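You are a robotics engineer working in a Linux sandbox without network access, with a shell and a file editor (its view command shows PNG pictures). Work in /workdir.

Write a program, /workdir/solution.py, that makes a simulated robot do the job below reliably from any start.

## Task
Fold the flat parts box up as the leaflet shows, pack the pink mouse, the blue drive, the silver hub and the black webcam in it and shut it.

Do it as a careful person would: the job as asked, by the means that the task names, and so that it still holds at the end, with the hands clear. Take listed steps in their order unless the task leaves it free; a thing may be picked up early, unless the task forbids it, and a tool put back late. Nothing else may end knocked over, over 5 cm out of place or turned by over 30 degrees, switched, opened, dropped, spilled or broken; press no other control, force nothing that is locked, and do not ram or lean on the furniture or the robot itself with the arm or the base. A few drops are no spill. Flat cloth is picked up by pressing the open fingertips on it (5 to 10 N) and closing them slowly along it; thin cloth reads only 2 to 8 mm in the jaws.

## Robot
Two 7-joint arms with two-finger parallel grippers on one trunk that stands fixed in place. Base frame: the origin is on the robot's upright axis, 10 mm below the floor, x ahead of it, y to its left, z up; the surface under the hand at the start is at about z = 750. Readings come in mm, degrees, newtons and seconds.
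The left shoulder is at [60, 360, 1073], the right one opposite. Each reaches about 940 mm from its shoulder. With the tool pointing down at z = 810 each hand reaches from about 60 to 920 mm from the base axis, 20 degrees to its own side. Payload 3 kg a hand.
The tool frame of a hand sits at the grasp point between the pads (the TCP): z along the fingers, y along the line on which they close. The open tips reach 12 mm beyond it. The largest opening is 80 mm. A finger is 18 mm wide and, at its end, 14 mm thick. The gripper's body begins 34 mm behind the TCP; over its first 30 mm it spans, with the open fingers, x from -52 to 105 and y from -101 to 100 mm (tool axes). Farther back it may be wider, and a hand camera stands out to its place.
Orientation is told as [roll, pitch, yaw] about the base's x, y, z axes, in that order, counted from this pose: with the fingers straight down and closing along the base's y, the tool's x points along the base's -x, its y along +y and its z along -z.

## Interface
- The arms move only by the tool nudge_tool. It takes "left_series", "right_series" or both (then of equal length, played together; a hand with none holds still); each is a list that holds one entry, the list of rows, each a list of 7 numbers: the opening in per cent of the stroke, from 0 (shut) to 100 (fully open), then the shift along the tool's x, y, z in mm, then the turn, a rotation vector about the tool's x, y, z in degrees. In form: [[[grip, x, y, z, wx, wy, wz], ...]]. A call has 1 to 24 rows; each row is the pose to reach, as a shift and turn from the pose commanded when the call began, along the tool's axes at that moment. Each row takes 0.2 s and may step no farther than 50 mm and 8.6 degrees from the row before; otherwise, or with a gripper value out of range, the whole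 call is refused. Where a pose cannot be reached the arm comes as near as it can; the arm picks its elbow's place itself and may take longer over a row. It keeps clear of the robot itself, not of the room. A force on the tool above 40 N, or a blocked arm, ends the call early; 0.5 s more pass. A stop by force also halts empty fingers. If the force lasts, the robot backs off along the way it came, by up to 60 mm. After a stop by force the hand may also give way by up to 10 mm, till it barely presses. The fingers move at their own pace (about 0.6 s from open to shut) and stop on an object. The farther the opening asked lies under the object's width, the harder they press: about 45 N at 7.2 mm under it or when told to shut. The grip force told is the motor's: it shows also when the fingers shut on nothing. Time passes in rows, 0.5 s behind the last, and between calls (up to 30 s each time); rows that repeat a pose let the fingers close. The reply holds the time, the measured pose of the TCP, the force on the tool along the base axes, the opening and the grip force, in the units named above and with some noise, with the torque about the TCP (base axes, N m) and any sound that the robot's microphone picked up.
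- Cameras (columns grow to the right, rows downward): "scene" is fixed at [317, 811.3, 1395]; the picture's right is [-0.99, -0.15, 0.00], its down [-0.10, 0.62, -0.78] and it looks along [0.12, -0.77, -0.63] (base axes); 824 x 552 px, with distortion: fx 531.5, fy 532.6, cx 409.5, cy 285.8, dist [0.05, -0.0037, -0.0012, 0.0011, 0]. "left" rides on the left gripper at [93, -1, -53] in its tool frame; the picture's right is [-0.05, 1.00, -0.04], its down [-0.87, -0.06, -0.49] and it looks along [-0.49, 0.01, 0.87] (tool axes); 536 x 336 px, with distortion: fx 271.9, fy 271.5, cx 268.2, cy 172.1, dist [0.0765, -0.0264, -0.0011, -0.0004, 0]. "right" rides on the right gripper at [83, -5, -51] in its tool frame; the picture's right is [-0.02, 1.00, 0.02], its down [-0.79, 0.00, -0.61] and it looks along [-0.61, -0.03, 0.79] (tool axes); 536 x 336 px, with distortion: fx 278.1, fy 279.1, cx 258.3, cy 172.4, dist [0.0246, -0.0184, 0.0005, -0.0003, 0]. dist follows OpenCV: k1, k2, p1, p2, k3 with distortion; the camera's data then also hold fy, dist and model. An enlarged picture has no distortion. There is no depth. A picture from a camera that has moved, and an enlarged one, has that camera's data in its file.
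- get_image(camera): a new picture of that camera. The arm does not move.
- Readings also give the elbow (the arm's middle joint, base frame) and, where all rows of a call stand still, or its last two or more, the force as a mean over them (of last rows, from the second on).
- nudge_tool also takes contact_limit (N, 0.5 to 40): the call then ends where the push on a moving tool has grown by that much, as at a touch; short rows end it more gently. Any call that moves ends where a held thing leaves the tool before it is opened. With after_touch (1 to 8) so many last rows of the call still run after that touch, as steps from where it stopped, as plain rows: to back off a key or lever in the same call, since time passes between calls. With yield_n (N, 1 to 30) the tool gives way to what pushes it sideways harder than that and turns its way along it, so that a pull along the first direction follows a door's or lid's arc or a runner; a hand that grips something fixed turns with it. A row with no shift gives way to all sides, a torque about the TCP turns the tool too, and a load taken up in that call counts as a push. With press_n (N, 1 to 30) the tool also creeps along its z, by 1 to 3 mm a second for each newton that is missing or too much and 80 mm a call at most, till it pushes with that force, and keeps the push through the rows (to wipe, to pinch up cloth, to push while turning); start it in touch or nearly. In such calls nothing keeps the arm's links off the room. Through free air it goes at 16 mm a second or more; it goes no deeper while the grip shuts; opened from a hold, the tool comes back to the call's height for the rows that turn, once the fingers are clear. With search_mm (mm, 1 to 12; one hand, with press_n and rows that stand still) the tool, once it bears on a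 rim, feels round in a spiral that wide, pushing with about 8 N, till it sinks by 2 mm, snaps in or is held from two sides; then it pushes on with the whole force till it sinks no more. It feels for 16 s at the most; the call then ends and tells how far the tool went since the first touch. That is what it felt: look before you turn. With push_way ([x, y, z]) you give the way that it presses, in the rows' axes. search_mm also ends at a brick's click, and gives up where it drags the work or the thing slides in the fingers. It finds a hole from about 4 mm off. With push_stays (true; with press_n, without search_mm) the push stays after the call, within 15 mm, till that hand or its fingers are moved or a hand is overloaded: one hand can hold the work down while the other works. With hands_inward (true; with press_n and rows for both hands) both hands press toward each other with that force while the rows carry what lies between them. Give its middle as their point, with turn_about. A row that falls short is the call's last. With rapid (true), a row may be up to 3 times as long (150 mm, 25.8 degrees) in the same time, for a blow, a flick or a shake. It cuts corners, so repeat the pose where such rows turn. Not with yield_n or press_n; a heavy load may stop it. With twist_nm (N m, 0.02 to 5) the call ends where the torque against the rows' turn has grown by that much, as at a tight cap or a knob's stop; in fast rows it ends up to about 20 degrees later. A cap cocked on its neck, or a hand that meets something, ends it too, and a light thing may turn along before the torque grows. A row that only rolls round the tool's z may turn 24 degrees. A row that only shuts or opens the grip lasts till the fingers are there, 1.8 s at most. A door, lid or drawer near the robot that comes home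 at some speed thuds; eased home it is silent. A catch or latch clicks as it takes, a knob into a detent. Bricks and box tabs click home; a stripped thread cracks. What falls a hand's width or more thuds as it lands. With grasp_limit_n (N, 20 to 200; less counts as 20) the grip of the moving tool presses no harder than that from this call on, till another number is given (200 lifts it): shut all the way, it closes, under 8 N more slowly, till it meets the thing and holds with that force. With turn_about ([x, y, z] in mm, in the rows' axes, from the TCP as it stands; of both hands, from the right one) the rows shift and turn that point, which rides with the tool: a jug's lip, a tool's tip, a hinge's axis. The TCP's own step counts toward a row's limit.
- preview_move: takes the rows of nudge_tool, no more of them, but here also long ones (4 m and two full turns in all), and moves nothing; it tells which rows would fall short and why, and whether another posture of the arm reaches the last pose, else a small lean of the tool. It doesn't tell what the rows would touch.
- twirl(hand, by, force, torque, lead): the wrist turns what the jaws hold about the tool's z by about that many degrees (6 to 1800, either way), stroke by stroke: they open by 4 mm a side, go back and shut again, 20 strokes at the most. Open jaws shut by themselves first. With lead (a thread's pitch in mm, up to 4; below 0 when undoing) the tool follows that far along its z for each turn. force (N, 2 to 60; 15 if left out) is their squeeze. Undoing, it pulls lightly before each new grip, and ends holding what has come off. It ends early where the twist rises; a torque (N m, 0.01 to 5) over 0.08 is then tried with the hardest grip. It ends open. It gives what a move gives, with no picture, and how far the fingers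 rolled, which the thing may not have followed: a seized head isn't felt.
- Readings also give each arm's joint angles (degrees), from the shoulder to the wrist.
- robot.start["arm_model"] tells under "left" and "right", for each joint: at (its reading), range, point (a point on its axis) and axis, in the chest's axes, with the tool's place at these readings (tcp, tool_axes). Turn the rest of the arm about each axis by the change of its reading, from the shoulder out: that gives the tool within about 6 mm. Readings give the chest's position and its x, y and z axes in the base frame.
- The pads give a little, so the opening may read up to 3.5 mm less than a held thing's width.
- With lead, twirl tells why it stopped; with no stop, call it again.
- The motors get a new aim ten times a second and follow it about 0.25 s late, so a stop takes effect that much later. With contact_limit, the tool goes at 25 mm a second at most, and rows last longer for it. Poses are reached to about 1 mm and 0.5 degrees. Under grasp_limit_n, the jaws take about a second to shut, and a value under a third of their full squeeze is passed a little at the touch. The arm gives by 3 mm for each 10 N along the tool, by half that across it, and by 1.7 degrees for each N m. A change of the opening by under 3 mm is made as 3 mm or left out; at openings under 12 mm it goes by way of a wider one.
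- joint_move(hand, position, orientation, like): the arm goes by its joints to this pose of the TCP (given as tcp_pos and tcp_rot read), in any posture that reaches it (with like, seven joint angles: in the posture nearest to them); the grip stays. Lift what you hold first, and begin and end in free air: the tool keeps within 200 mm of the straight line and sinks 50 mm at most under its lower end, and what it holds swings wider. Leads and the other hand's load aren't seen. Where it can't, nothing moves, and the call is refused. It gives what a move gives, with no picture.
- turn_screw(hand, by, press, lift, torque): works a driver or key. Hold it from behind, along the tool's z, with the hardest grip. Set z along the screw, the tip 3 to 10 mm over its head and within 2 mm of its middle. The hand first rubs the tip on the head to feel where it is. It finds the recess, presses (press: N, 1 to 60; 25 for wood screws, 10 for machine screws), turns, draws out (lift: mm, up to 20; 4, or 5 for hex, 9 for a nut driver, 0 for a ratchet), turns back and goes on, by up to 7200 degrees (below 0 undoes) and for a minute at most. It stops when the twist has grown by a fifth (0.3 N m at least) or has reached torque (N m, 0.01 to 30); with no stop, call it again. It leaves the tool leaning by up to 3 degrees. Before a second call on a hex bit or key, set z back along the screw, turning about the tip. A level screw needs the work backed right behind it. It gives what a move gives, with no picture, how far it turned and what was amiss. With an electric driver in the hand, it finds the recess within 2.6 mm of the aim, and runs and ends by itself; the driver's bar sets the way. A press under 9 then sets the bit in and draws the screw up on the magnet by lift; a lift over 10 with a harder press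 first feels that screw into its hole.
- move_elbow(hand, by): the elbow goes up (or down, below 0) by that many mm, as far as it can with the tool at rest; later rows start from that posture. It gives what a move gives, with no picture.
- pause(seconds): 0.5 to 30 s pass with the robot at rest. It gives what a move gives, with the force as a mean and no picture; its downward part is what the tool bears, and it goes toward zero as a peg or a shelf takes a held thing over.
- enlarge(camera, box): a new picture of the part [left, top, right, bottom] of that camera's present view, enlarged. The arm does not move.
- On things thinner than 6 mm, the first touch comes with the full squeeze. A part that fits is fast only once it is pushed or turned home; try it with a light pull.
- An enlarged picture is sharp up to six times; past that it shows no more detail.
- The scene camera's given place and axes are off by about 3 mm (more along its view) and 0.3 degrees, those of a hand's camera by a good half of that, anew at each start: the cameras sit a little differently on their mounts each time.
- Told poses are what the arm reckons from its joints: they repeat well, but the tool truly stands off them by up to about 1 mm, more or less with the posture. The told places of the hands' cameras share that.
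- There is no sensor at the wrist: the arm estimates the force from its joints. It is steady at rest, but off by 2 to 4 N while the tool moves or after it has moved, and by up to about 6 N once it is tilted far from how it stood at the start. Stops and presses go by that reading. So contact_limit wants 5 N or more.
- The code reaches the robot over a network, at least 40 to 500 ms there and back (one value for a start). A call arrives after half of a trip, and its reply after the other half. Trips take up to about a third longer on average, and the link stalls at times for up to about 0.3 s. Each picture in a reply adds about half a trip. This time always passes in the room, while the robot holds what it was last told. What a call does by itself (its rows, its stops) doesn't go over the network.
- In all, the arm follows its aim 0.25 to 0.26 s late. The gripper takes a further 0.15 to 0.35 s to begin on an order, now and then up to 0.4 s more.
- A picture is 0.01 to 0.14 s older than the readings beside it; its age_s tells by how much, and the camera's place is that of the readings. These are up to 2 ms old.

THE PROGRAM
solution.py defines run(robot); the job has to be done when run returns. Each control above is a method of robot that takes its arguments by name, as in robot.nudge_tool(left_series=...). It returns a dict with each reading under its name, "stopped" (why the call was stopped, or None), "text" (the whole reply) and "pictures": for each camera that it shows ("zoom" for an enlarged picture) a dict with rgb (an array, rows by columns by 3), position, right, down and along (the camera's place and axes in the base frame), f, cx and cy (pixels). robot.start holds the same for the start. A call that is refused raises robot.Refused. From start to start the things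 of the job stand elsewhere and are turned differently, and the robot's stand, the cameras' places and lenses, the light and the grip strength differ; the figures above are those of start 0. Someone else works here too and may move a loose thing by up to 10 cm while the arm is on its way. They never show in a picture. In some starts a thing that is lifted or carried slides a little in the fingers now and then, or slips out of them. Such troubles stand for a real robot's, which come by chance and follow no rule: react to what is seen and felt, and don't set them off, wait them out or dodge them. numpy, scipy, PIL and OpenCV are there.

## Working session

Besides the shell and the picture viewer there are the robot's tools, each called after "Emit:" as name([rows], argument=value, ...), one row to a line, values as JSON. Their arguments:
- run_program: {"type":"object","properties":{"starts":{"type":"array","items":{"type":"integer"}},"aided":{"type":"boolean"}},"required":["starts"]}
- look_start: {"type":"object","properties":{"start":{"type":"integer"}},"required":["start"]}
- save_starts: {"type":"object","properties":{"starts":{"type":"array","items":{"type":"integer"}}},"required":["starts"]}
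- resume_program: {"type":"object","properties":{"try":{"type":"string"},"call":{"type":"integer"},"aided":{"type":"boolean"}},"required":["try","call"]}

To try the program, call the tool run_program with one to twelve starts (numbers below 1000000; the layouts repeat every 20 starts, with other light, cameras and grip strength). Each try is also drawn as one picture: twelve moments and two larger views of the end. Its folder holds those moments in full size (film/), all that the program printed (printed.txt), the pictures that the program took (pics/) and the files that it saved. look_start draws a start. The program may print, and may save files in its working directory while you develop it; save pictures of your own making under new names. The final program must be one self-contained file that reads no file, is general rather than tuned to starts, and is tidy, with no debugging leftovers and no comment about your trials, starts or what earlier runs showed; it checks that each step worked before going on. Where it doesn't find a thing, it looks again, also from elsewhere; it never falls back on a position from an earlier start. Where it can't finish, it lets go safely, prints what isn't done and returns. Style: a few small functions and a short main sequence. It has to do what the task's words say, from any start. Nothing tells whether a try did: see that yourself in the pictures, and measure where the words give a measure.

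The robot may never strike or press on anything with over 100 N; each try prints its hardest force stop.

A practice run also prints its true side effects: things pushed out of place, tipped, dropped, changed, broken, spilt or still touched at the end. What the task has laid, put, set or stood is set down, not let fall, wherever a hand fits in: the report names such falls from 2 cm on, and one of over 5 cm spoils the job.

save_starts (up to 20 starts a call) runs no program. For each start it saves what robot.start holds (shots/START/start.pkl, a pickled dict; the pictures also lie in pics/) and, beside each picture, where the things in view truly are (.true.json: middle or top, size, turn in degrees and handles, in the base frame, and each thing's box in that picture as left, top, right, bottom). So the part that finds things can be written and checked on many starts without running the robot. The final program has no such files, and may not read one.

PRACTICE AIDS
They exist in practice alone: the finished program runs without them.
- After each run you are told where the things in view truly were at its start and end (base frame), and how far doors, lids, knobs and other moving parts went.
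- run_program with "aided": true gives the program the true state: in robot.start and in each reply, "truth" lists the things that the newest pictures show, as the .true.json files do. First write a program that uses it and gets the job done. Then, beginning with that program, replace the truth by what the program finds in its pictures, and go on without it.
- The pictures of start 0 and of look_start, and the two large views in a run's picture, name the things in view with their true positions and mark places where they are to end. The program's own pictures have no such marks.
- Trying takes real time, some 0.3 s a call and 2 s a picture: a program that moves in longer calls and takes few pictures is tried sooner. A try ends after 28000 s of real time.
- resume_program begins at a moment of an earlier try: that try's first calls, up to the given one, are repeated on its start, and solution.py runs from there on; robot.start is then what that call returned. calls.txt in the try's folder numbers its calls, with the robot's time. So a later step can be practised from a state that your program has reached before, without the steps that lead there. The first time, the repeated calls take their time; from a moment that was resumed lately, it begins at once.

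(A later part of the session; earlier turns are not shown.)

```bash
cd /workdir && cat src/60_crease.py src/62_tray.py src/70_pack.py src/80_shut.py
```

```text
# ---------------------------------------------------------------- creasing a flat panel

ROLL, LEVEL, FLAT = 26.0, -2.0, 9.5  # the hand's greatest and least roll; a panel's least angle
GRIP_STEP, ANCHOR_FORCE = 3.1, 25.0


def sprung(angle):
    """About where a crease comes to rest after it was bent to that angle."""
    return 0.59 * (angle - 12)


class Crease:
    """Poses of a hand that folds a panel: one fingertip, the anchor, stands on the card inside
    the crease and the hand rolls about it, while the other finger takes the panel's edge along."""

    def __init__(self, name, station, flip, angle):
        panel = PANELS[name]
        self.outward, self.flip, self.out = panel.outward, flip, heading(panel.outward)
        self.width = np.max(np.array(panel.outline) @ self.out[:2]) - panel.hinge
        reach, self.edge_height, _ = heading(angle) * self.width
        self.inset = min(FINGER + OPEN - reach - 4, 1.25 * self.width)
        self.wide = self.inset - FINGER + reach + 4
        self.anchor = self.out * (panel.hinge - self.inset) + np.abs(self.out[[1, 0, 2]]) * station

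    def pose(self, roll, gap, height=1):
        cos, sin, _ = heading(roll) * (FINGER + gap / 2)
        R = tool(self.outward + self.flip, -roll, self.outward)
        return tips(self.anchor + self.out * cos + UP * (height + sin), R, gap)

    def edge_gap(self, roll, on_pad):
        """The opening that reaches the panel's edge, which lies that high on the pad."""
        cos, sin, _ = heading(roll + LEVEL) * self.inset
        return cos + np.sqrt(max(self.width ** 2 - (sin + on_pad) ** 2, 200)) - FINGER

    def bending_gap(self, angle):
        """The opening at which the rolled hand has bent the panel over to that angle."""
        offset = self.inset * heading(angle)[1] + CARD / 2 * (1 + heading(angle)[0])
        return offset / heading(angle - ROLL - LEVEL)[1] - FINGER


def draw_off_leaflet(cell):
    """Slide the flat blank under two fingertips till a hand fits between it and the leaflet."""
    lacking = 15 - leaflet_distance(cell, cell.box.to_base((212, 0, 46)))
    if lacking > 0:
        arm, (near,), *_ = reach(cell, [Way(cell.left, [tips(vec(0, 50, 3), tool(180), OPEN)])])
        descend(cell, arm, near)
        arm.press(-UP, 10, settle=6)
        arm.press(-UP, 10, shifted(near, -1.3 * lacking * X), step=3)
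        cell.box = Frame(cell.box.to_base(-1.3 * lacking * X), cell.box.yaw)
        rise(cell, arm)


def anchored(arm, crease, poses, force, rows=2):
    """Go through the poses, a few at a time, with the anchor pressed down. The box frame is eased
    sideways so that the table's friction takes a share of the pinch."""
    for first in range(0, len(poses), rows):
        arm.press(-UP, force, *poses[first:first + rows], push_stays=True, grasp_limit_n=20)
        box, excess = arm.cell.box, arm.force() * (1, 1, 0) - crease.out * force / 5
        arm.cell.box = Frame(box.to_base(excess / 12), box.yaw)


def roll_edge(arm, crease, first_roll, last_roll):
    """Set the anchor down, pinch the panel's edge and roll it up. A finger that slides on the
    table under load would jam, so it is brought to a flat panel's edge beforehand."""
    if first_roll == LEVEL:
        arm.move(*[crease.pose(LEVEL, crease.wide - by, CARD) for by in (0, 7)], step=2, settle=2)
        first_force, touch, squeeze = ANCHOR_FORCE, 8, 5
    else:
        arm.move(crease.pose(first_roll, crease.wide), step=3)
        first_force, touch, squeeze = 13, 3, 3
    anchored(arm, crease, [arm.aim] * 5, first_force, 5)
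    arm.aim = crease.pose(first_roll, arm.aim.gap)
    for gap in arm.aim.gap - GRIP_STEP * np.arange(1, 5):
        anchored(arm, crease, [crease.pose(first_roll, gap + 2)._replace(gap=gap)] * 2, first_force)
        if arm.read("grip_force") > touch:
            break
    anchored(arm, crease, [arm.aim] * 3, ANCHOR_FORCE, 3)
    on_pad = max(0, crease.edge_height - CARD - (crease.wide + 9) * heading(first_roll)[1])
    offset = arm.measured().gap - crease.edge_gap(first_roll, on_pad)
    poses, aim = [], arm.aim.gap
    for roll in np.arange(last_roll, first_roll + 1, -2.5)[::-1]:
        gap = crease.edge_gap(roll, on_pad) + offset
        aim -= GRIP_STEP * max(0, np.ceil((aim - gap + squeeze) / GRIP_STEP))
        poses.append(crease.pose(roll, gap)._replace(gap=aim))
    anchored(arm, crease, poses, ANCHOR_FORCE)


def lift_off(arm, crease, roll, gap):
    """Open to that gap with the anchor down, so that the panel springs back, and lift the hand."""
    gaps = np.arange(gap, arm.measured().gap, -4)[::-1]
    anchored(arm, crease, [crease.pose(roll, wider) for wider in gaps], 12, 4)
    arm.back_off(16 * UP, step=6)
    arm.move(crease.pose(roll, OPEN, 18), step=6)


def bend_over(arm, crease, angle):
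    """Shut the rolled hand till the panel is bent to that angle."""
    gap = arm.aim.gap
    while arm.measured().gap > crease.bending_gap(angle) + 1.5 and gap > 4:
        gap -= GRIP_STEP
        anchored(arm, crease, [crease.pose(ROLL, gap + 2)._replace(gap=gap)] * 2, 16)


def pinch_panel(cell, name, stations, angle):
    """Raise a flat panel by one pinch, and bend it over to that angle once it is high enough."""
    def ways():
        for station, flip in product(stations, (90, -90)):
            crease = Crease(name, station, flip, 0)
            poses = [crease.pose(LEVEL, crease.wide), crease.pose(ROLL, 40)]
            yield Way(cell.left, poses, [standing_edges({**cell.angles, name: 0, "back wall": 0})], (station, flip))

    arm, _, _, how = approach(cell, list(ways()), name)
    rest = cell.angles[name]
    if rest > sprung(angle) - 14:
        return True
    crease = Crease(name, *how, rest)
    first_roll = LEVEL if rest < FLAT else max((crease.edge_height - 18) / 1.55, 0.5)
    last_roll = 20 if rest < FLAT else ROLL
    descend(cell, arm, crease.pose(first_roll, crease.wide, 9))
    roll_edge(arm, crease, first_roll, last_roll)
    if rest > 28:
        bend_over(arm, crease, angle)
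    lift_off(arm, crease, last_roll, crease.edge_gap(last_roll, 0) + 6)
    cell.angles[name] = sprung(40 if rest < FLAT else angle if rest > 28 else 70)
    return False


def crease_panel(cell, name, stations, angle):
    if not any(attempt(cell, pinch_panel, name, stations, angle) for _ in range(14)):
        raise Trouble(f"the {name} does not stay up")


# ---------------------------------------------------------------- making the tray

# For each work: a good x, y and yaw of the box, and places of a wrist (arm, x, y) with the least
# and the greatest distance that they may have from its shoulder.
WORK = {
    "tray": (vec(530, 150, -2), [("left", -140, 90, 230, 750), ("left", -330, -80, 200, 750),
                                 ("left", 100, -180, 300, 780), ("right", 150, -90, 300, 845)]),
    "lid": (vec(540, 150, -14), [("left", -100, 215, 335, 750), ("left", 100, -170, 300, 760),
                                 ("left", 100, 215, 300, 760), ("right", 0, -70, 300, 750)]),
}


def sign_of(name):
    """1 for a panel on the right, -1 for one on the left."""
    return np.sign(PANELS[name].outline[0][0])


def tipped(name, angle):
    """The floor's frame when it is tipped up about that panel's crease."""
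    panel = PANELS[name]
    frame = swung(heading(panel.outward) * panel.hinge + UP * CARD / 2, heading(panel.outward + 90), angle)
    return Frame(frame.origin + UP * angle / 27, R=frame.R)


def side_grip(name, y, camera, lean):
    """The pose that holds a side upright by its faces, leaning along it."""
    return tips(vec(PANELS[name].hinge * sign_of(name), y, 26), tool(camera, lean, 90), 0)


def take_hold(cell, way, name):
    """Grip the side or wall at the way's first pose. The hand rises with the edge of a side that
    its fingers bring upright."""
    grip, angles = way.poses[0], np.arange(min(cell.angles[name], 88), 90, 5)
    poses = [shifted(grip, WALL * (sin - 1) * UP)._replace(gap=2 * WALL * cos + 6)
             for cos, sin, _ in map(heading, angles)]
    descend(cell, way.arm, poses[0]._replace(gap=min(poses[0].gap + 26, OPEN)))
    way.arm.move(*poses, grip, settle=1, grasp_limit_n=45)
    return way


def work_place(cell, work):
    """A place for the box that is on the table, clear of the rest, and in reach for that work."""
    box, outline, things = cell.box, edges(cell.angles, 25), thing_points(cell)[:, :2]
    support = vec((-128, -82, 0), (-128, 82, 0), (-80, 280, 0))
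    elbow_room = along([(205, -130, 0), (205, 250, 0), (120, 340, 0)], 30)
    liked, needs = WORK[work]
    shoulders = vec(*[getattr(cell, need[0]).shoulder for need in needs])
    *wrists, nearest, farthest = vec(*[need[1:] for need in needs]).T

    def from_things(frame):
        return cdist(frame.to_base(outline)[:, :2], things).min()

    def cost(shift):
        frame = box.moved(*shift)
        away = norm((frame.to_base(np.column_stack([*wrists, nearest * 0])) - shoulders)[:, :2])
        lacking = vec(-cell.table.to_local(frame.to_base(support))[:, 0].min(),
                      -leaflet_distance(cell, frame.to_base(elbow_room)).min(),
                      np.maximum(nearest - away, away - farthest).max(), 28 - from_things(frame),
                      8 - min(from_things(box.moved(*shift * t)) for t in (0.3, 0.65)))
        return (norm((vec(*frame.origin[:2], frame.yaw) - liked) * (1, 0.6, 4))
                + lacking.clip(0) @ (8, 8, 5, 12, 30))

    best = min(vec(*product(range(-120, 121, 20), range(-120, 161, 20), range(-66, 25, 6))), key=cost)
    return box.moved(*min(best + vec(*product((-7, 0, 7), (-7, 0, 7), (-2, 0, 2))), key=cost))


def place_box(cell, work):
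    """Slide the box by its right side to where the hands can do that work."""
    goal, card, ways = work_place(cell, work), standing_edges(cell.angles), []
    stages = [Frame(cell.box.to_local(goal.origin) * t + UP * z, (goal.yaw - cell.box.yaw) * t)
              for t, z in ((0, 0), (0, 2), (0.33, 2), (0.67, 2), (1, 2), (1, 0))]
    for y, camera in product((45, 0), (90, -90)):
        grip = side_grip("right side", y, camera, 0)
        ways.append(Way(cell.left, [stage.place(grip) for stage in stages],
                        [stage.to_base(card) for stage in stages]))
    arm, poses, *_ = take_hold(cell, approach(cell, ways), "right side")
    arm.move(*poses, step=12)
    cell.box = Frame(cell.box.to_base(stages[-1].origin), cell.box.yaw + stages[-1].yaw)
    let_go(cell, arm)


def lift_left_side(cell):
    """The left hand tips the blank up, so that the right one gets a finger under its left side."""
    def bending(slant, camera, angle, gap, by=(0, 0, 0)):
        R = turn(-Y, 90 - max(angle, 50)) @ tool(camera, slant, -90)
        edge = folded("left side", {"left side": angle}, [(-146.5, -58, 0 if gap else CARD / 2)])[0]
        return up.place(tips(edge + by + min(12 + angle / 8, 18) * R[:, 2], R, gap, 180))

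    up = tipped("lid", 15)
    stages = [(0, 36, (-18, 0, -4)), (0, 36, (-2, 0, -2)), (15, 26), (30, 14),
              (45, 0), (60, 0), (80, 0), (100, 0), (80, 0), (60, 0)]
    ways = [Way(cell.right, [bending(*how, *stage) for stage in stages])
            for how in product((15, 27, 0), (-90, 90))]
    grips = [side_grip("right side", 55, *how) for how in product((90, -90), (10, 0, 20))]
    holder, holds, *_ = take_hold(cell, approach(
        cell, [Way(cell.left, [grip, up.place(grip)]) for grip in grips],
        helper=[hovering(cell, pose) for pose in ways[0].poses]), "right side")
    holder.move(holds[1], step=12)
    arm, poses, *_ = reach(cell, ways, alone=False)
    descend(cell, arm, poses[0])
    arm.move(*poses[1:5], step=6, settle=2, grasp_limit_n=45)
    arm.move(*poses[5:], step=6)
    cell.angles["left side"] = sprung(100)
    arm.grip(36)
    arm.back_off(-35 * arm.aim.R[:, 2], 40 * UP)
    stand_by(cell, arm)
    holder.move(holds[0], step=12)
    let_go(cell, holder)
    confirm(cell, holder, "left side", 32)


def hold_side(cell, holder, helper, *loose):
    """Hold the side that leaves the other hand room for those poses."""
    side = "right side" if holder is cell.left else "left side"
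    grips = [side_grip(side, *vec(48, camera, lean) * -holder.sign)
             for camera, lean in product((90, -90), (30, 15))]
    take_hold(cell, approach(cell, [Way(holder, [grip]) for grip in grips], *loose, helper=helper), side)


def flatten_side(cell, name):
    """Sweep the side over and press it down, so that it springs back to upright."""
    def sweeping(camera, angle):
        edge = folded(name, {name: angle}, [(143 * sign, 45 * sign, 0)])[0]
        return tips(edge + 8 * sign * X, tool(camera), 24)

    sign = sign_of(name)
    holder, arm = cell.arms if sign < 0 else cell.arms[::-1]
    ways = [Way(arm, [sweeping(camera, angle) for angle in range(30, 141, 10)]) for camera in (180, 0)]
    hold_side(cell, holder, ways[0].poses[::3], name)
    poses, way = reach(cell, ways, alone=False).poses, vec(-0.37 * sign, 0, -0.93)
    descend(cell, arm, poses[0])
    arm.move(*poses, step=8)
    for _ in range(6):
        arm.press(way, 29, settle=9)
        if tip_of(arm.measured())[2] < 19.5:
            break
        arm.move(shifted(arm.aim, -6 * way), step=4)
    arm.back_off(-20 * way, -35 * way)
    cell.angles.update({ear: -35 for ear in PANELS if PANELS[ear].parent == name}, **{name: 90})
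    withdraw(cell)
    confirm(cell, cell.left, name, 78)


def ways_to_sweep(cell, arm, name):
    """Ways to push an ear round. On the side that is not held, the hand turns with the ear and
    pushes it near the floor, or that side would give way."""
    def pushing(lean, camera, angle):
        spot = sign_of(name) * (124 if held else 111), -arm.sign * 116, -11 if camera % 180 else -8
        R = tool(camera if held else camera + max(angle, 0), *lean)
        return tips(folded(name, {PANELS[name].parent: 90, name: angle}, [spot])[0], R, 0)

    held, away = sign_of(name) == arm.sign, -90 * arm.sign
    angles = np.linspace(min(cell.angles[name], 40) - 30, 172, 20)
    leans = (0, 0), (14, away), (20, away - 45), (20, away + 45), (25, 0)
    return [Way(arm, [pushing(*how, angle) for angle in (*angles, *angles[angles > 65][::-1])])
            for how in product(leans, (away, 180, 0) if held else (180, 0))]


def fold_ear(cell, name):
    """One hand holds the box, the other pushes the ear nearly onto its side: it springs back to square."""
    holder, arm = cell.arms if "front" in name else cell.arms[::-1]
    ways = ways_to_sweep(cell, arm, name)
    hold_side(cell, holder, ways[0].poses[::3], name)
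    poses = reach(cell, ways, alone=False).poses
    descend(cell, arm, poses[0])
    arm.move(*poses, step=10)
    cell.angles[name] = 90
    withdraw(cell)
    confirm(cell, cell.left, name, 60)


def tip_tray(cell, name, y, leans, angles):
    """Fold a wall against the table by tipping the floor up and back. The nearer to the crease
    the side is held, the less it twists in the fingers."""
    ways = []
    for angle, lean, camera in product(angles, leans, (90, -90)):
        grip, stages = side_grip("right side", y, camera, lean), np.linspace(0, angle, 8)
        poses = [tipped(name, stage).place(grip) for stage in stages]
        card = [tipped(name, stage).to_base(edges({**cell.angles, name: stage})) for stage in stages]
        ways.append(Way(cell.left, poses + poses[::-1], card + card[::-1]))
    arm, poses, *_ = take_hold(cell, approach(cell, ways), "right side")
    arm.move(*poses)
    cell.angles[name] = 30
    let_go(cell, arm)
    confirm(cell, arm, name, 12)


def raise_front_wall(cell):
    tip_tray(cell, "front wall", -52, (17, 10), (78, 68))


def over_wall(x, camera, y, z, lean, gap, side=None):
    return tips(vec(x, y, z), tool(camera, lean, -90), gap, side)


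def rolling(x, camera, rest):
    """Poses that push the front wall up with the back of one finger, bend the inner wall over
    the ears with it, and bring both fingers down astride the double wall."""
    def pushing(wall, top, lean=25, gap=44):
        R, angles = tool(camera, lean, -90), {"front wall": wall, "wall top": top}
        edge, face = folded("inner wall", angles, [(x, -175, 0), (x, -165, 0)])
        return tips(edge + 10 * R[:, 2] if wall < 65 else face, R, gap + 2 * FINGER, 90)._replace(gap=gap)

    pushes = [pushing(*stage) for stage in (
        (rest, 0, 15, 16), (max(rest, 48), 0, 22, 30), (62, 2), (75, 4), (88, 10), (90, 35), (90, 60))]
    astride = [over_wall(x, camera, *stage) for stage in (
        (-89, 33, 25, 40, -90), (-85, 30, 15, 37, -90), (-84, 27, 0, 34, -90), (-68.5, 16, 0, 31))]
    return [shifted(pushes[0], -14 * Y), *pushes, *astride]


def roll_front_wall(cell):
    """Roll the inner wall over the ears, and pinch and rock it till its tabs are in their slots."""
    hold_side(cell, cell.left, rolling(12, 180, 30)[-3:], "front wall")
    card = [standing_edges({**cell.angles, "front wall": 0})]
    arm, poses, _, how = reach(cell, [Way(cell.right, rolling(*how, cell.angles["front wall"]), card, how)
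                                      for how in product((12, -20), (180, 0))], alone=False)
    descend(cell, arm, poses[0])
    for pose in poses[1:]:
        arm.move(pose, step=5, grasp_limit_n=200)
    let_go(cell, cell.left)
    stand_by(cell, cell.left)
    arm.move(over_wall(*how, -70, 7, -10, 28), step=5)
    arm.move(over_wall(*how, -73, 7, -10, 0), step=4, settle=3)
    for lean in range(-6, 15, 4):
        arm.move(over_wall(*how, -83.5 + arm.measured().gap / 2, 8, lean, 0), step=4, settle=2)
    for lean in (0, -8, 0):
        arm.move(over_wall(*how, -78, 8, lean, 0), step=4, settle=2)
    if not 5 < arm.measured().gap < 13:
        raise Trouble("the inner wall does not go home")
    cell.angles.update({"front wall": 90, "wall top": 90, "inner wall": 90})
    withdraw(cell)


def press_front_wall(cell):
    arm, (top,), *_ = approach(cell, [Way(cell.right, [tips(vec(0, -77, 50), tool(camera), OPEN)])
                                      for camera in (-90, 90)])
    descend(cell, arm, top)
    arm.move(shifted(top, -3 * UP), step=3)
    arm.press(-UP, 25, settle=12)
    rise(cell, arm)


def raise_back_wall(cell):
    tip_tray(cell, "back wall", -20, (-28, -22), (90, 80))


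def lay_lid_down(cell):
    """Press the lid flat on the table while the tray is held."""
    holder, *_ = take_hold(cell, approach(
        cell, [Way(cell.right, [tips(vec(0, -78, 24), tool(camera), 0)]) for camera in (0, 180)], "back wall"), "front wall")
    points = [folded("lid", {"back wall": angle}, [(0, 215, 4)])[0]
              for angle in np.linspace(cell.angles["back wall"] + 8, 0, 6)]
    arm, poses, *_ = reach(cell, [Way(cell.left, [tips(point, tool(camera), 60) for point in points],
                                      [standing_edges({**cell.angles, "back wall": 0})])
                                  for camera in (90, -90)], alone=False)
    descend(cell, arm, poses[0])
    arm.move(*poses, step=10, settle=2)
    rise(cell, arm)
    cell.angles["back wall"] = 10
    let_go(cell, holder)


# ---------------------------------------------------------------- packing

GRIP_HEIGHT, CARRY_HEIGHT = 4.0, 62.0


def way_to_pack(cell, name, arm, grip, slack, swing):
    """Take the thing with that grip, the fingers that much wider than it, and carry it low to its
    place in the box, turning it by about that angle."""
    place, thing = THINGS[name].place, cell.things[name]
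    start, yaw = cell.box.to_local(thing.origin), thing.yaw - cell.box.yaw
    swing += half_turns_off(place.yaw - yaw - swing)
    stages = [Frame((*(start + t * (place.origin - start))[:2], CARRY_HEIGHT), yaw + t * swing)
              for t in np.linspace(0, 1, 7)]
    first = Frame(start, yaw).place(grip)._replace(gap=min(THINGS[name].size[1] + slack, OPEN))
    return Way(arm, [first, *[stage.place(grip) for stage in stages]], how=(grip, slack, swing))


def approach_thing(cell, name):
    """Take a hand over the thing, and aim anew at what its camera shows from there."""
    for _ in range(4):
        expected = cell.things[name]
        least = half_turns_off(THINGS[name].place.yaw + cell.box.yaw - expected.yaw)
        ways = [way_to_pack(cell, name, arm, tips(vec(off, 0, GRIP_HEIGHT), tool(camera), 0), slack, swing)
                for off, slack, swing, arm, camera in product(
                    (0, 14, -14), (22, 13), (least, least - np.copysign(180, least)), cell.arms[::-1], (0, 180))]
        way = reach(cell, ways, touching=name)
        if track(cell, name, views_over(cell, way)) and expected.distance(cell.things[name], 40) < 12:
            return way_to_pack(cell, name, way.arm, *way.how)
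    raise Trouble(f"the {name} is not where it seemed")


def check_grip(arm, name):
    if not 0.8 < arm.measured().gap / THINGS[name].size[1] < 1.2:
        raise Trouble(f"the {name} is not in the fingers")


def set_down(arm):
    """Lower what the hand holds till it stands, and open a little."""
    with suppress(Trouble):
        arm.move(shifted(arm.aim, UP * (GRIP_HEIGHT + 2 - tip_of(arm.aim)[2])), step=4, contact_limit=8)
    arm.grip(arm.measured().gap + 6)


def misplacement(cell, name):
    """How far the thing is from its place in the box."""
    return norm((cell.box.to_local(cell.things[name].origin) - THINGS[name].place.origin)[:2])


def look_into_box(cell, arm):
    """Find the box and what is in it."""
    ways = [Way(hand, [tips(UP * safe_height(cell) + 40 * heading(camera), tool(camera), OPEN)])
            for hand, camera in product((arm, cell.other(arm)), (-90, 180, 0))]
    inside = {name: cell.box.to_local(thing.origin) for name, thing in cell.things.items()}
    views = views_over(cell, reach(cell, ways))
    look(cell, views)
    for name, place in inside.items():
        if norm(place) < 120:
            track(cell, name, views)


def pack(cell, name):
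    arm, (grip, *carried), *_ = approach_thing(cell, name)
    descend(cell, arm, grip, contact_limit=10)
    arm.grip(0, grasp_limit_n=25)
    check_grip(arm, name)
    try:
        arm.move(*carried, settle=1)
    finally:
        check_grip(arm, name)
        set_down(arm)
    place = THINGS[name].place
    cell.things[name] = Frame(cell.box.to_base(place.origin), cell.box.yaw + place.yaw)
    look_into_box(cell, arm)
    if misplacement(cell, name) > 14:
        raise Trouble(f"the {name} is not in its place")


# ---------------------------------------------------------------- shutting

def behind_lid(wall, lid, y=215):
    """The pose of the left hand that pushes the lid at these crease angles."""
    R = tool(90, 20, 90)
    return tips(folded("lid", {"back wall": wall, "lid": lid}, [(0, y, -9)])[0] + 8 * R[:, 2], R, 70)


def before_box(y, z, lean=22):
    return tips(vec(0, y, z), tool(-90, lean, -90), OPEN)


def before_flap(lid, flap):
    """The pose of the right hand that holds the flap's edge at these crease angles."""
    _, y, z = folded("flap", {"back wall": 90, "lid": lid, "flap": flap}, [(0, 315.5, 0)])[0]
    return before_box(y - 3, z - 14)


def swing_lid_over(cell):
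    """The right hand holds the box down while the left one pushes the lid half shut."""
    left, right = cell.arms
    approach(cell, [Way(right, [before_box(-71, 52, 30)])], "back wall", "lid", "flap")
    descend(cell, right, before_box(-71, 52, 30))
    right.press(-UP, 18, settle=8, push_stays=True)
    rest = cell.angles["back wall"], cell.angles["lid"]
    stages = [(*rest, 268), (50, 3, 268), (70, 6, 270), (89, 12, 270), (90, 30, 270), (90, 40, 249),
              (90, 48, 232), (90, 56, 215)]
    poses = [behind_lid(*stage) for stage in stages if sum(stage[:2]) >= sum(rest)]
    poses.insert(0, shifted(poses[0], 40 * Y))
    reach(cell, [Way(left, poses, [standing_edges({})])], alone=False)
    descend(cell, left, poses[0])
    left.move(*poses[:-2], step=12)
    right.back_off(10 * UP, -40 * Y)
    left.move(*poses[-2:], step=8)


def tuck_flap(cell):
    """The right hand guides the flap in behind the front wall while the left one shuts the lid."""
    left, right = cell.arms
    first = before_flap(56, cell.angles["flap"])
    right.move(shifted(first, -30 * Y), first, step=15)
    right.move(*[before_flap(56, flap) for flap in (80, 95, 110)], step=5)
    for lid in (60, 64, 68):
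        right.move(before_flap(min(lid, 66), 108), step=5)
        left.move(behind_lid(90, lid), step=5)
    right.move(before_box(-76, 56), step=8)
    left.move(*[behind_lid(90, lid) for lid in (72, 76, 82)], step=4)
    right.back_off(-40 * Y)
    left.move(behind_lid(90, 88), step=4)
    left.press(-UP, 15, settle=9)
    rise(cell, left, VIEW_HEIGHT)
    cell.angles = dict.fromkeys(PANELS, 90.0)


def shut(cell):
    swing_lid_over(cell)
    tuck_flap(cell)
    confirm(cell, cell.left, "lid", 84)
    for arm in cell.arms:
        stand_by(cell, arm)
```

```bash
cd /workdir && cat dev/hooks.py dev/mk.sh dev/rs dev/lg dev/st dev/ed.py; tail -40 solution.py
```

```text
# ======== DEV HOOKS
import time, pickle, sys, base64, traceback
np.set_printoptions(precision=1, suppress=True, linewidth=200)
POSES = [[423.97, 130.31, 751.02, -8.95], [618.24, 71.6, 736.02, 11.14], [616.38, 100.02, 738.02, 20.69], [506.12, 78.28, 739.98, 25.6], [687.78, 200.65, 740.02, -8.08], [512.08, 244.99, 739.02, -12.55], [587.06, 217.77, 747.02, -11.31], [434.83, 171.62, 732.98, 5.88], [522.71, 68.17, 739.98, -1.97], [434.19, 261.43, 732.98, 20.97], [521.03, 247.81, 749.02, 30.6], [572.91, 190.04, 733.02, 10.08], [390.74, 218.93, 739.98, 2.77], [525.82, 209.43, 735.98, -0.24], [458.38, 160.1, 744.98, -7.91], [582.83, 199.81, 747.98, 55.73], [560.26, 221.81, 745.98, 35.67], [518.16, 16.38, 740.02, -22.67], [488.86, 289.36, 748.98, 3.17], [488.97, 233.15, 746.02, -5.04]]
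MODEL = {'left': {'at': [11.08, 16.79, 4.71, 109.25, -1.67, 54.0, 16.64], 'range': [[-164.0, 164.0], [-99.0, 99.0], [-164.0, 164.0], [6.0, 174.0], [-164.0, 164.0], [-33.0, 179.0], [-209.0, 119.0]], 'point': [[60.0, 360.0, 0.0], [60.0, 360.0, 0.0], [149.6, 342.4, 302.5], [225.5, 320.7, 278.8], [570.5, 220.5, 119.9], [570.5, 220.5, 119.9], [654.8, 195.3, 12.9]], 'axis': [[0.0, 0.0, -1.0], [0.1922, 0.9813, 0.0], [-0.2836, 0.0555, -0.9573], [0.2688, 0.9629, -0.0237], [-0.7755, 0.231, 0.5875], [0.2854, 0.9584, -0.0001], [-0.0002, 0.0002, 1.0]], 'slides': [False, False, False, False, False, False, False], 'tcp': [654.9, 195.3, -87.1], 'tool_axes': [[-1.0, -0.001, -0.0002], [-0.001, 1.0, -0.0002], [0.0002, -0.0002, -1.0]]}, 'right': {'at': [4.9, -21.08, 5.04, 151.6, 2.4, 49.42, 8.04], 'range': [[-164.0, 164.0], [-99.0, 99.0], [-164.0, 164.0], [6.0, 174.0], [-164.0, 164.0], [-33.0, 179.0], [-209.0, 119.0]], 'point': [[60.0, -360.0, 0.0], [60.0, -360.0, 0.0], [-53.2, -369.7, 294.9], [22.5, -355.9, 324.4], [363.9, -304.2, 137.3], [363.9, -304.2, 137.3], [451.1, -291.8, 30.3]], 'axis': [[0.0, 0.0, 1.0], [-0.0854, 0.9963, 0.0], [-0.3583, -0.0307, 0.9331], [-0.1668, 0.9855, -0.0316], [0.7521, 0.1064, -0.6504], [-0.1399, 0.9902, 0.0002], [0.0, 0.0002, -1.0]], 'slides': [False, False, False, False, False, False, False], 'tcp': [451.1, -291.8, -69.7], 'tool_axes': [[-1.0, -0.0001, 0.0], [-0.0001, 1.0, 0.0002], [0.0, 0.0002, -1.0]]}}
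DEV = {'T': {}, 'fresh': set(), 'n': 0, 'log': [], 'data': [], 'shown': {}, 'stops': [], 'states': {}, 'cheat': True, 'peak': {}, 'errs': []}
def short(n): return ''.join(w[0] for w in n.split())
def dlog(*a): DEV['log'].append(' '.join(map(str, a)))
class Spy:
    def __init__(s, robot):
        s.r = robot; s.Refused = robot.Refused; s.start = dict(robot.start); s.note(robot.start)
        if 'arm_model' not in s.start or len(s.start['pictures']) < 3:
            s.start = s.pause(seconds=0.5); s.start['arm_model'] = MODEL
            s.start['pictures'] = {c: s.get_image(camera=c)['pictures'][c] for c in ('left', 'right', 'scene')}
    def note(s, r):
        if r.get('truth'): DEV['fresh'] = set()
        for t in r.get('truth') or []:
            n = t['name'].replace('flat parts box ', '').replace('lid wing', 'wing').replace('lid flap', 'flap'); DEV['T'][n] = t; DEV['fresh'].add(n)
            if 'now' in t: DEV['peak'][n] = max(DEV['peak'].get(n, 0), t['now'])
        return r
    def __getattr__(s, k):
        def call(**kw):
            DEV['n'] += 1
            r = DEV['last'] = s.note(getattr(s.r, k)(**kw))
            cell = DEV.get('cell')
            if cell and k in ('nudge_tool', 'joint_move'):
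                f = sys._getframe(1)
                while f.f_code.co_name in ('move', 'press', 'grip', 'back_off', 'anchored', 'jump', 'travel'): f = f.f_back
                arm = cell.left if 'left_series' in kw or kw.get('hand') == 'left' else cell.right
                cell.reply = r; m = arm.measured()
                dlog('#%d' % DEV['n'], f.f_code.co_name[:9], arm.name[0], '%.0f,%.0f,%.0f' % tuple(tip_of(m)), 'ln%.0f' % np.degrees(np.arccos(min(1, -m.R[2, 2]))), 'F%.0f,%.0f,%.0f' % tuple(arm.force()), 'g%.1f:%.0fN' % (m.gap, arm.read('grip_force')), state())
                for l in r['text'].split('\n'):
                    if l.startswith(('sound', 'stopped')) or 'out of reach' in l:
                        l = l.replace('the force on the tool passed its limit at ', '').split('(the readings')[0].split('; the comm')[0][:110]; dlog('   !!', l)
                        if 'left the tool' not in l: DEV['stops'].append('#%d %s %s' % (DEV['n'], f.f_code.co_name[:9], l.split('): ')[-1][:40]))
            return r
        return call
def state(all=False):
    T = DEV['T']; b = T.get('flat parts box')
    if not b: return ''
    B = DEV['cell'].box; d = B.to_local(b['centre']); a = (b['yaw'] - B.yaw + 180) % 360 - 180; out = []
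    if norm(d[:2]) > 1.5 or abs(a) > 0.7: out.append(f"box{d[0]:+.0f},{d[1]:+.0f},{a:+.1f}")
    if b['tilt']: out.append(f"TILT{b['tilt']}")
    for n, t in sorted(T.items()):
        if 'now' in t and (all and abs(t['now']) > 2 or abs(t['now'] - DEV['shown'].get(n, 0)) > 1.5): out.append(f"{short(n)}={t['now']:.0f}"); DEV['shown'][n] = t['now']
    return ' '.join(out)
def true_box():
    b = DEV['T']['flat parts box']; return Frame((*b['centre'][:2], DEV['cell'].box.origin[2]), b['yaw'])
def true_angles(): return {n: t['now'] for n, t in DEV['T'].items() if 'now' in t}
_view_init = View.__init__
def view_init(self, arm):
    _view_init(self, arm); c = arm.cell; pic = dict(DEV['last']['pictures'][arm.name]); pic['rgb'] = cv2.imencode('.png', pic['rgb'])[1]
    f = sys._getframe(1); tag = f.f_code.co_name, DEV.get('step'), f.f_locals.get('loose') or f.f_locals.get('name')
    DEV['data'].append(dict(n=DEV['n'], tag=tag, arm=arm.name, pic=pic, reply={k: v for k, v in c.reply.items() if k not in ('pictures', 'truth', 'text')}, state=dump(c), T=dict(DEV['T']), fresh=set(DEV['fresh'])))
View.__init__ = view_init
_look = look
def look(cell, views, *loose):
    for d in DEV['data'][-2:]: d['tag'] = 'look', DEV['step'], loose
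    out = _look(cell, views, *loose)
    if DEV['T']:
        at = views[0].arm.aim.p * (1, 1, 0); t = true_box(); e = norm(t.to_base(at) - cell.box.to_base(at)); A = {n: a for n, a in true_angles().items() if n in DEV['fresh'] and n not in ('wall top', 'inner wall')}
        bad = [n for n in A if abs(cell.angles[n] - A[n]) > (5 if n in loose else 9)]
        DEV['errs'].append('%.0f' % e + ('' if out else '!') + ''.join('%s%+.0f' % (short(n), cell.angles[n] - A[n]) for n in bad) + (':%.0f' % A.get(loose[0], -1) if 'crease' in DEV['step'] else ''))
        if DEV['cheat']: cell.angles.update({n: A[n] for n in bad})
    elif loose or not out: DEV['errs'].append(' '.join('%s%.0f' % (short(n), cell.angles[n]) for n in loose) + ('' if out else '!'))
    dlog('#%d' % DEV['n'], 'LOOK', out, {short(n): round(float(cell.angles[n])) for n in loose}, state()); return out
_track = track
def track(cell, name, views):
    last = cell.things[name]; out = _track(cell, name, views); t = DEV['T'].get(name); f = cell.things[name]
    e = short(name) + ('' if out else '!') + ('>%.0f' % last.distance(f, 0) if last.distance(f, 0) > 6 else '')
    if t and name in DEV['fresh']: e += '(%.0f,%.0f,%.0f)' % (*f.to_local(t['centre'])[:2], half_turns_off(t['yaw'] - f.yaw))
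    DEV['errs'].append(e); return out
_print = print
def print(*a, **k):
    if sys._getframe(1).f_code.co_name == 'attempt': dlog('RETRY', *a); DEV['stops'].append('R' if 'stopped' in a[0] else 'R(%s)' % a[0].split(': ', 1)[1][-32:])
    else: _print(*a, **k)
_reach = reach
def reach(cell, ways, alone=True, touching=None, helper=()):
    try:
        way = _reach(cell, ways, alone, touching, helper); dlog('   way', [w is way for w in ways].index(True), 'of', len(ways)); return way
    except Trouble as e:
        if 'room' in str(e): why(cell, ways[:6], alone, touching)
        raise
def why(cell, ways, alone=True, touching=None):
    things = cell.box.to_local(thing_points(cell, but=touching)); none = np.zeros((0, 3))
    for way in ways:
        arm, poses = way[:2]; o = cell.other(arm); others = o.solve([parking(cell, o)])[0]
        h = hovering(cell, poses[0]); path = [upright(h, VIEW_HEIGHT) if alone else h, h] + poses; out = []; cards = way.card or [standing_edges(cell.angles)]
        for sw in SWIVELS[:3]:
            q, sp = arm.solve(path, sw); k = np.argmin(sp); low, high = arm.model['range'].T
            r0, r1 = room(cell, arm, q, others), room(cell, arm, q, others if alone else o.joints())
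            c = np.array(list(map(arm.clearance, poses, q[2:], cycle(cards), cycle([none])))); t = min(map(arm.clearance, poses, q[2:], cycle([none]), cycle([things])))
            out.append('j%d@%d:%.0f rm@%d:%.0f ot@%d:%.0f cd@%d:%.0f' % (1 + np.argmin(np.minimum(q[k] - np.maximum(low, (-180, -180, -180, 35, -180, -180, -360)), high - q[k])), k, sp[k], r0.argmin(), r0.min(), r1.argmin(), r1.min(), c.argmin() + 2, min(c.min(), 99)))
        dlog('  why', arm.name[0], ' | '.join(out), 'dq%.0f th%.0f' % (np.abs(np.diff(q, axis=0)).max(), min(t, 99)))
def dump(c):
    fr = lambda f: f and (f.origin.tolist(), float(f.yaw))
    return dict(table=fr(c.table), box=fr(c.box), leaflet=fr(c.leaflet), angles={k: float(v) for k, v in c.angles.items()}, things={k: fr(f) for k, f in c.things.items()}, arms=[(a.mount.tolist(), None if a.white is None else a.white.tolist(), float(a.commanded.gap)) for a in c.arms])
def restore(c, s):
    c.box, c.leaflet, c.angles, c.things = Frame(*s['box']), s['leaflet'] and Frame(*s['leaflet']), dict(s['angles']), {k: Frame(*f) for k, f in s['things'].items()}
    c.table = s.get('table') and Frame(*s['table'])
    for a, (m, w, g) in zip(c.arms, s['arms']): a.mount, a.white, a.commanded = np.array(m), w and np.array(w), a.commanded._replace(gap=g)
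def begin(robot, s=None):
    if s: DEV['n'] = s['n']; DEV['T'].update(s.get('T', {}))
    cell = Cell(Spy(robot)); DEV['cell'] = cell
    if s: restore(cell, s)
    return cell
def snap(cell, at=(0, -40, 30), half=190):
    c = cell.robot.start['pictures']['scene']; d = cell.box.to_base(at) - c['position']; z = d @ c['along']
    u, v, h = c['cx'] + c['f'] * (d @ c['right']) / z, c['cy'] + c['f'] * (d @ c['down']) / z, c['f'] * half / z
    H, W = c['rgb'].shape[:2]
    cell.robot.enlarge(camera='scene', box=[int(max(0, u - h)), int(max(0, v - .7 * h)), int(min(W - 1, u + h)), int(min(H - 1, v + .7 * h))])
def do(cell, step, *a):
    name = DEV['step'] = step.__name__[:12] + ''.join(' ' + short(x) for x in a[:1]); dlog('=====', name); n0 = DEV['n']; before = true_angles()
    DEV['states'][n0] = dict(dump(cell), n=n0, T={k: {'now': v} for k, v in before.items()})
    try: attempt(cell, step, *a, tries=3); res = ''
    except BaseException as e:
        res = 'FAIL ' + (str(e)[:70] if isinstance(e, Trouble) else traceback.format_exc()[-500:]); dlog(res); raise
    finally:
        A = true_angles()
        print(f'@{n0}', name, *[f"{short(n)}={v:.0f}" for n, v in sorted(A.items()) if abs(v - before.get(n, 0)) > 3], 'e' + ','.join(DEV['errs']) if DEV['errs'] else '', *DEV['stops'], res); DEV['stops'] = []; DEV['errs'] = []
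def finish(cell):
    DEV['states'][DEV['n']] = dict(dump(cell), n=DEV['n'], T={k: {'now': v} for k, v in true_angles().items()})
    open('log.txt', 'w').write('\n'.join(DEV['log']) + '\n'); pickle.dump((DEV['data'], DEV['states']), open('data.pkl', 'wb'))
def steps(robot, todo, s=None):
    cell = begin(robot, s)
    try:
        for step in todo: do(cell, *step)
    except Exception: pass
    print('@%d end' % DEV['n']); finish(cell); return cell
ALL = [(survey,), (draw_off_leaflet,), (crease_panel, 'right side', (0, 30, -30), 135), (place_box, 'tray'), (lift_left_side,), (flatten_side, 'left side'), (flatten_side, 'right side'),
       *[(fold_ear, f'{s} {e} ear') for e in ('front', 'back') for s in ('left', 'right')], (raise_front_wall,), (roll_front_wall,), (press_front_wall,), (place_box, 'lid'), (raise_back_wall,), (lay_lid_down,),
       (crease_panel, 'right wing', (215,), 165), (crease_panel, 'left wing', (215,), 165), (crease_panel, 'flap', (0,), 114), (raise_back_wall,), *[(pack, n) for n in THINGS], (shut,)]
#!/bin/bash
cat /workdir/src/*.py /workdir/dev/hooks.py - > /workdir/solution.py
#!/bin/bash
# rs run start call 'todo expr'
/workdir/dev/mk.sh <<F
S = $(/workdir/dev/st $1 $2 $3)
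def run(robot): steps(robot, $4, S)
F
#!/bin/bash
# lg run start from to
sed -n "/^#$3 /,/^#$4 /p" /workdir/runs/$(printf %03d $((10#$1)))_start$2/log.txt | grep -v "${5:-NOTHING}" | cut -c1-140
#!/usr/bin/env python3
"""st run start call: the saved state as a literal"""
import sys,pickle,json
r,s,n=sys.argv[1:4]; d=pickle.load(open(f'/workdir/runs/{int(r):03d}_start{s}/data.pkl','rb'))[1][int(n)]
print(repr(json.loads(json.dumps(d))))
import glob,sys
def rep(a,b,n=1):
    hits=[f for f in glob.glob('/workdir/src/*.py')+['/workdir/dev/hooks.py','/workdir/dev/fake.py'] if a in open(f).read()]
    assert len(hits)==1 and (n is None or open(hits[0]).read().count(a)==n),(hits,a)
    s=open(hits[0]).read(); open(hits[0],'w').write(s.replace(a,b))
def redef(name,text):
    """Replace a top-level def/class."""
    import re
    for f in glob.glob('/workdir/src/*.py'):
        s=open(f).read(); m=re.search(r'^(def|class) %s\b.*?(?=\n\n\n|\n*\Z)'%name,s,re.S|re.M)
        if m:
            s=s[:m.start()]+text.strip('\n')+s[m.end():] if text.strip() else s[:m.start()]+s[m.end():].lstrip('\n')
            open(f,'w').write(s); return
    raise KeyError(name)
    c = cell.robot.start['pictures']['scene']; d = cell.box.to_base(at) - c['position']; z = d @ c['along']
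    u, v, h = c['cx'] + c['f'] * (d @ c['right']) / z, c['cy'] + c['f'] * (d @ c['down']) / z, c['f'] * half / z
    H, W = c['rgb'].shape[:2]
    cell.robot.enlarge(camera='scene', box=[int(max(0, u - h)), int(max(0, v - .7 * h)), int(min(W - 1, u + h)), int(min(H - 1, v + .7 * h))])
def do(cell, step, *a):
    name = DEV['step'] = step.__name__[:12] + ''.join(' ' + short(x) for x in a[:1]); dlog('=====', name); n0 = DEV['n']; before = true_angles()
    DEV['states'][n0] = dict(dump(cell), n=n0, T={k: {'now': v} for k, v in before.items()})
    try: attempt(cell, step, *a, tries=3); res = ''
    except BaseException as e:
        res = 'FAIL ' + (str(e)[:70] if isinstance(e, Trouble) else traceback.format_exc()[-500:]); dlog(res); raise
    finally:
        A = true_angles()
        print(f'@{n0}', name, *[f"{short(n)}={v:.0f}" for n, v in sorted(A.items()) if abs(v - before.get(n, 0)) > 3], 'e' + ','.join(DEV['errs']) if DEV['errs'] else '', *DEV['stops'], res); DEV['stops'] = []; DEV['errs'] = []
def finish(cell):
    DEV['states'][DEV['n']] = dict(dump(cell), n=DEV['n'], T={k: {'now': v} for k, v in true_angles().items()})
    open('log.txt', 'w').write('\n'.join(DEV['log']) + '\n'); pickle.dump((DEV['data'], DEV['states']), open('data.pkl', 'wb'))
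def steps(robot, todo, s=None):
    cell = begin(robot, s)
    try:
        for step in todo: do(cell, *step)
    except Exception: pass
    print('@%d end' % DEV['n']); finish(cell); return cell
ALL = [(survey,), (draw_off_leaflet,), (crease_panel, 'right side', (0, 30, -30), 135), (place_box, 'tray'), (lift_left_side,), (flatten_side, 'left side'), (flatten_side, 'right side'),
       *[(fold_ear, f'{s} {e} ear') for e in ('front', 'back') for s in ('left', 'right')], (raise_front_wall,), (roll_front_wall,), (press_front_wall,), (place_box, 'lid'), (raise_back_wall,), (lay_lid_down,),
       (crease_panel, 'right wing', (215,), 165), (crease_panel, 'left wing', (215,), 165), (crease_panel, 'flap', (0,), 114), (raise_back_wall,), *[(pack, n) for n in THINGS], (shut,)]
S = {'table': [[409.07444023161486, 98.65445072616134, 737.2000365540533], -13.999999999999998], 'box': [[563.0293676648574, 115.9847950990136, 737.2000365540533], -6.626002799833135], 'leaflet': [[831.2302896157996, 123.61794365980109, 737.2000365540533], -6.276417381534453], 'angles': {'floor': 0.0, 'front wall': 0.0, 'wall top': 0.0, 'inner wall': 0.0, 'back wall': 0.0, 'lid': 0.0, 'flap': 0.0, 'right side': 88.61053926083136, 'right back ear': 90.3434296849986, 'right front ear': 87.9267815763972, 'right wing': 0.0, 'left side': 93.31863515440618, 'left back ear': 90.0, 'left front ear': 95.20581816871764, 'left wing': 0.0}, 'things': {'pink mouse': [[458.0, -158.0, 737.2000365540533], 135.0], 'blue drive': [[570.0, -202.0, 737.2000365540533], 42.0], 'silver hub': [[604.0, -282.0, 737.2000365540533], 156.0], 'black webcam': [[428.0, -292.0, 737.2000365540533], 132.0]}, 'arms': [[[0.3434353389858118, -0.6270400461418744, -1.5869336712253508, -0.25312798768960854, 0.015097959770791031, 0.01625175824678637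, 0.36477257328047746], [4.678427848249418, 4.740919376816514, 4.741877792393549], 80.0], [[1.5983397693242476, 0.28628450919267673, -0.05755295643828014, -0.13919089600303988, -0.02528407305001978, 0.05291883289481209, 0.4039481881989705], [4.533066921664954, 4.604781110127277, 4.585742890511553], 32.0]], 'n': 313, 'T': {'back wall': {'now': -0.0}, 'left back ear': {'now': 87.0}, 'left side': {'now': 89.9}, 'lid': {'now': 0.0}, 'left wing': {'now': 0.0}, 'left front ear': {'now': 90.0}, 'right back ear': {'now': 90.0}, 'right side': {'now': 86.0}, 'front wall': {'now': -0.0}, 'right wing': {'now': 1.4}, 'flap': {'now': 1.2}, 'wall top': {'now': 0.2}, 'inner wall': {'now': 0.1}, 'right front ear': {'now': 86.9}}}
def run(robot):
    cell = begin(robot, S); DEV['step']='x'; arm = cell.left
    def f(t):
        T = DEV['T']; print(t, 'F', arm.force(), tip_of(arm.measured()), [round(T[n]['now']) for n in ('front wall', 'back wall')], state())
    for name, y, lean, P in (('front wall', -58, 10, 8), ('back wall', -20, -28, 0)):
        cell.box = true_box(); grip = side_grip("right side", y, 90, lean); print(name, y, lean)
        reach(cell, [Way(arm, [grip], [np.zeros((0, 3))])]); descend(cell, arm, grip._replace(gap=35)); arm.grip(0, grasp_limit_n=45)
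        st = (14, 24, 36, 48, 60, 72) if P else (14, 30, 45, 60, 75, 88)
        for a in st:
            pose = tipped(name, a).place(grip)
            if P and a > 14: arm.press(-UP, P, pose)
            else: arm.move(pose)
            f(a)
        arm.sync(); arm.move(*[tipped(name, a).place(grip) for a in st[::-1]], grip); f('back'); let_go(cell, arm); f('end')
```

```bash
cd /workdir && ls runs | tail -12 && cat runs/104_start22/printed.txt | head -40; cat runs/103_start22/printed.txt
```

```text
101_start26
101_start32
101_start35
101_start37
102_start35
103_start20
103_start22
103_start32
103_start35
103_start38
104_start22
105_start22
front wall -52 17 0
0 fw2 iw2 fpb2 bw2 F [-0.6 -2.   1.6] T0.26 2.9 
6 fw1 iw2 fpb9 bw19 F [-1.4 -0.3  2.8] T0.04 2.9 box+0,-2,+0.0 TILT5
14 fw2 iw2 fpb19 bw39 F [-0.5  0.4  2.2] T-0.27 2.9 box-0,-5,+0.0 TILT12
24 fw3 iw2 fpb27 bw56 F [-1.3 -0.3  3.4] T-0.09 2.9 box-1,-11,+0.0 TILT16
36 fw4 iw1 fpb32 bw65 F [-1.4  0.9  1.8] T-0.09 2.9 box-1,-20,+0.0 TILT19
front wall -52 10 -12
0 fw2 iw4 fpb2 bw1 F [-1.  -2.2  1.3] T0.23 2.9 
6 fw2 iw2 fpb11 bw21 F [-1.  -0.8  0.6] T-0.03 2.9 TILT6
14 fw3 iw2 fpb20 bw40 F [-1.3 -0.1  1. ] T-0.21 2.9 box-1,-3,+0.0 TILT12
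24 fw4 iw1 fpb29 bw59 F [-1.2  0.9  2.2] T-0.24 2.9 box-0,-9,+0.0 TILT17
36 fw5 iw1 fpb36 bw72 F [-0.8  2.5  1.7] T-0.44 2.9 box+1,-15,+0.0 TILT20
front wall 50 10 -12
0 fw2  fpb2 bw2 F [-0.2 -1.5  1.5] T0.14 2.9 
6 fw2  fpb11 bw20 F [-0.3 -1.1  1.1] T-0.24 2.9 TILT6
14 fw4  fpb23 bw44 F [-0.6 -0.8 -0.6] T-0.16 2.9 box+0,-4,+0.0 TILT12
24 fw9  fpb40 bw73 F [ 0.1 -0.9 -0.2] T-0.10 2.9 box+0,-11,+0.0 TILT19
36 fw16  fpb57 bw101 F [-0.7  0.5 -0.4] T-0.25 2.9 box-0,-25,+0.0 TILT25
back wall -20 -28 0
0 fw2 iw2 fpb2 bw2 F [-0.1  0.3  2.3] T-0.17 2.9 
6 fw21 iw27 fpb11 bw2 F [-1.  -0.6  0.7] T0.28 2.9 TILT6
14 fw45 iw56 fpb22 bw3 F [-0.5 -1.5  1.1] T0.32 2.9 box+1,+4,+0.0 TILT12
22 fw67 iw85 fpb34 bw4 F [-1.2 -2.   0.8] T0.45 2.9 box+0,+9,+0.0 TILT19
@0 survey  
@25 draw_off_lea  
@25 crease_panel rs rs=74 e2:0,1:13,1:30,2:74 
@109 place_box t e2 
@121 lift_left_si ls=46 e1,2 
@148 flatten_side ls lbe=-33 lfe=-31 ls=93 e4,1 
@178 flatten_side rs rbe=-40 rfe=-40 rs=95 e1,0 
@209 fold_ear lfe lfe=90 ls=82 rs=90 e1,1 
@235 fold_ear rfe rfe=87 e2,2 
@260 fold_ear lbe lbe=87 ls=90 e0,1 
@286 fold_ear rbe rbe=90 rs=86 e1,1 
@313 raise_front_ rs=90 e5,2,3,2,1,3 R(the front wall springs back) R(the front wall springs back) R(the front wall springs back) FAIL the front wall springs back
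@364 end
```

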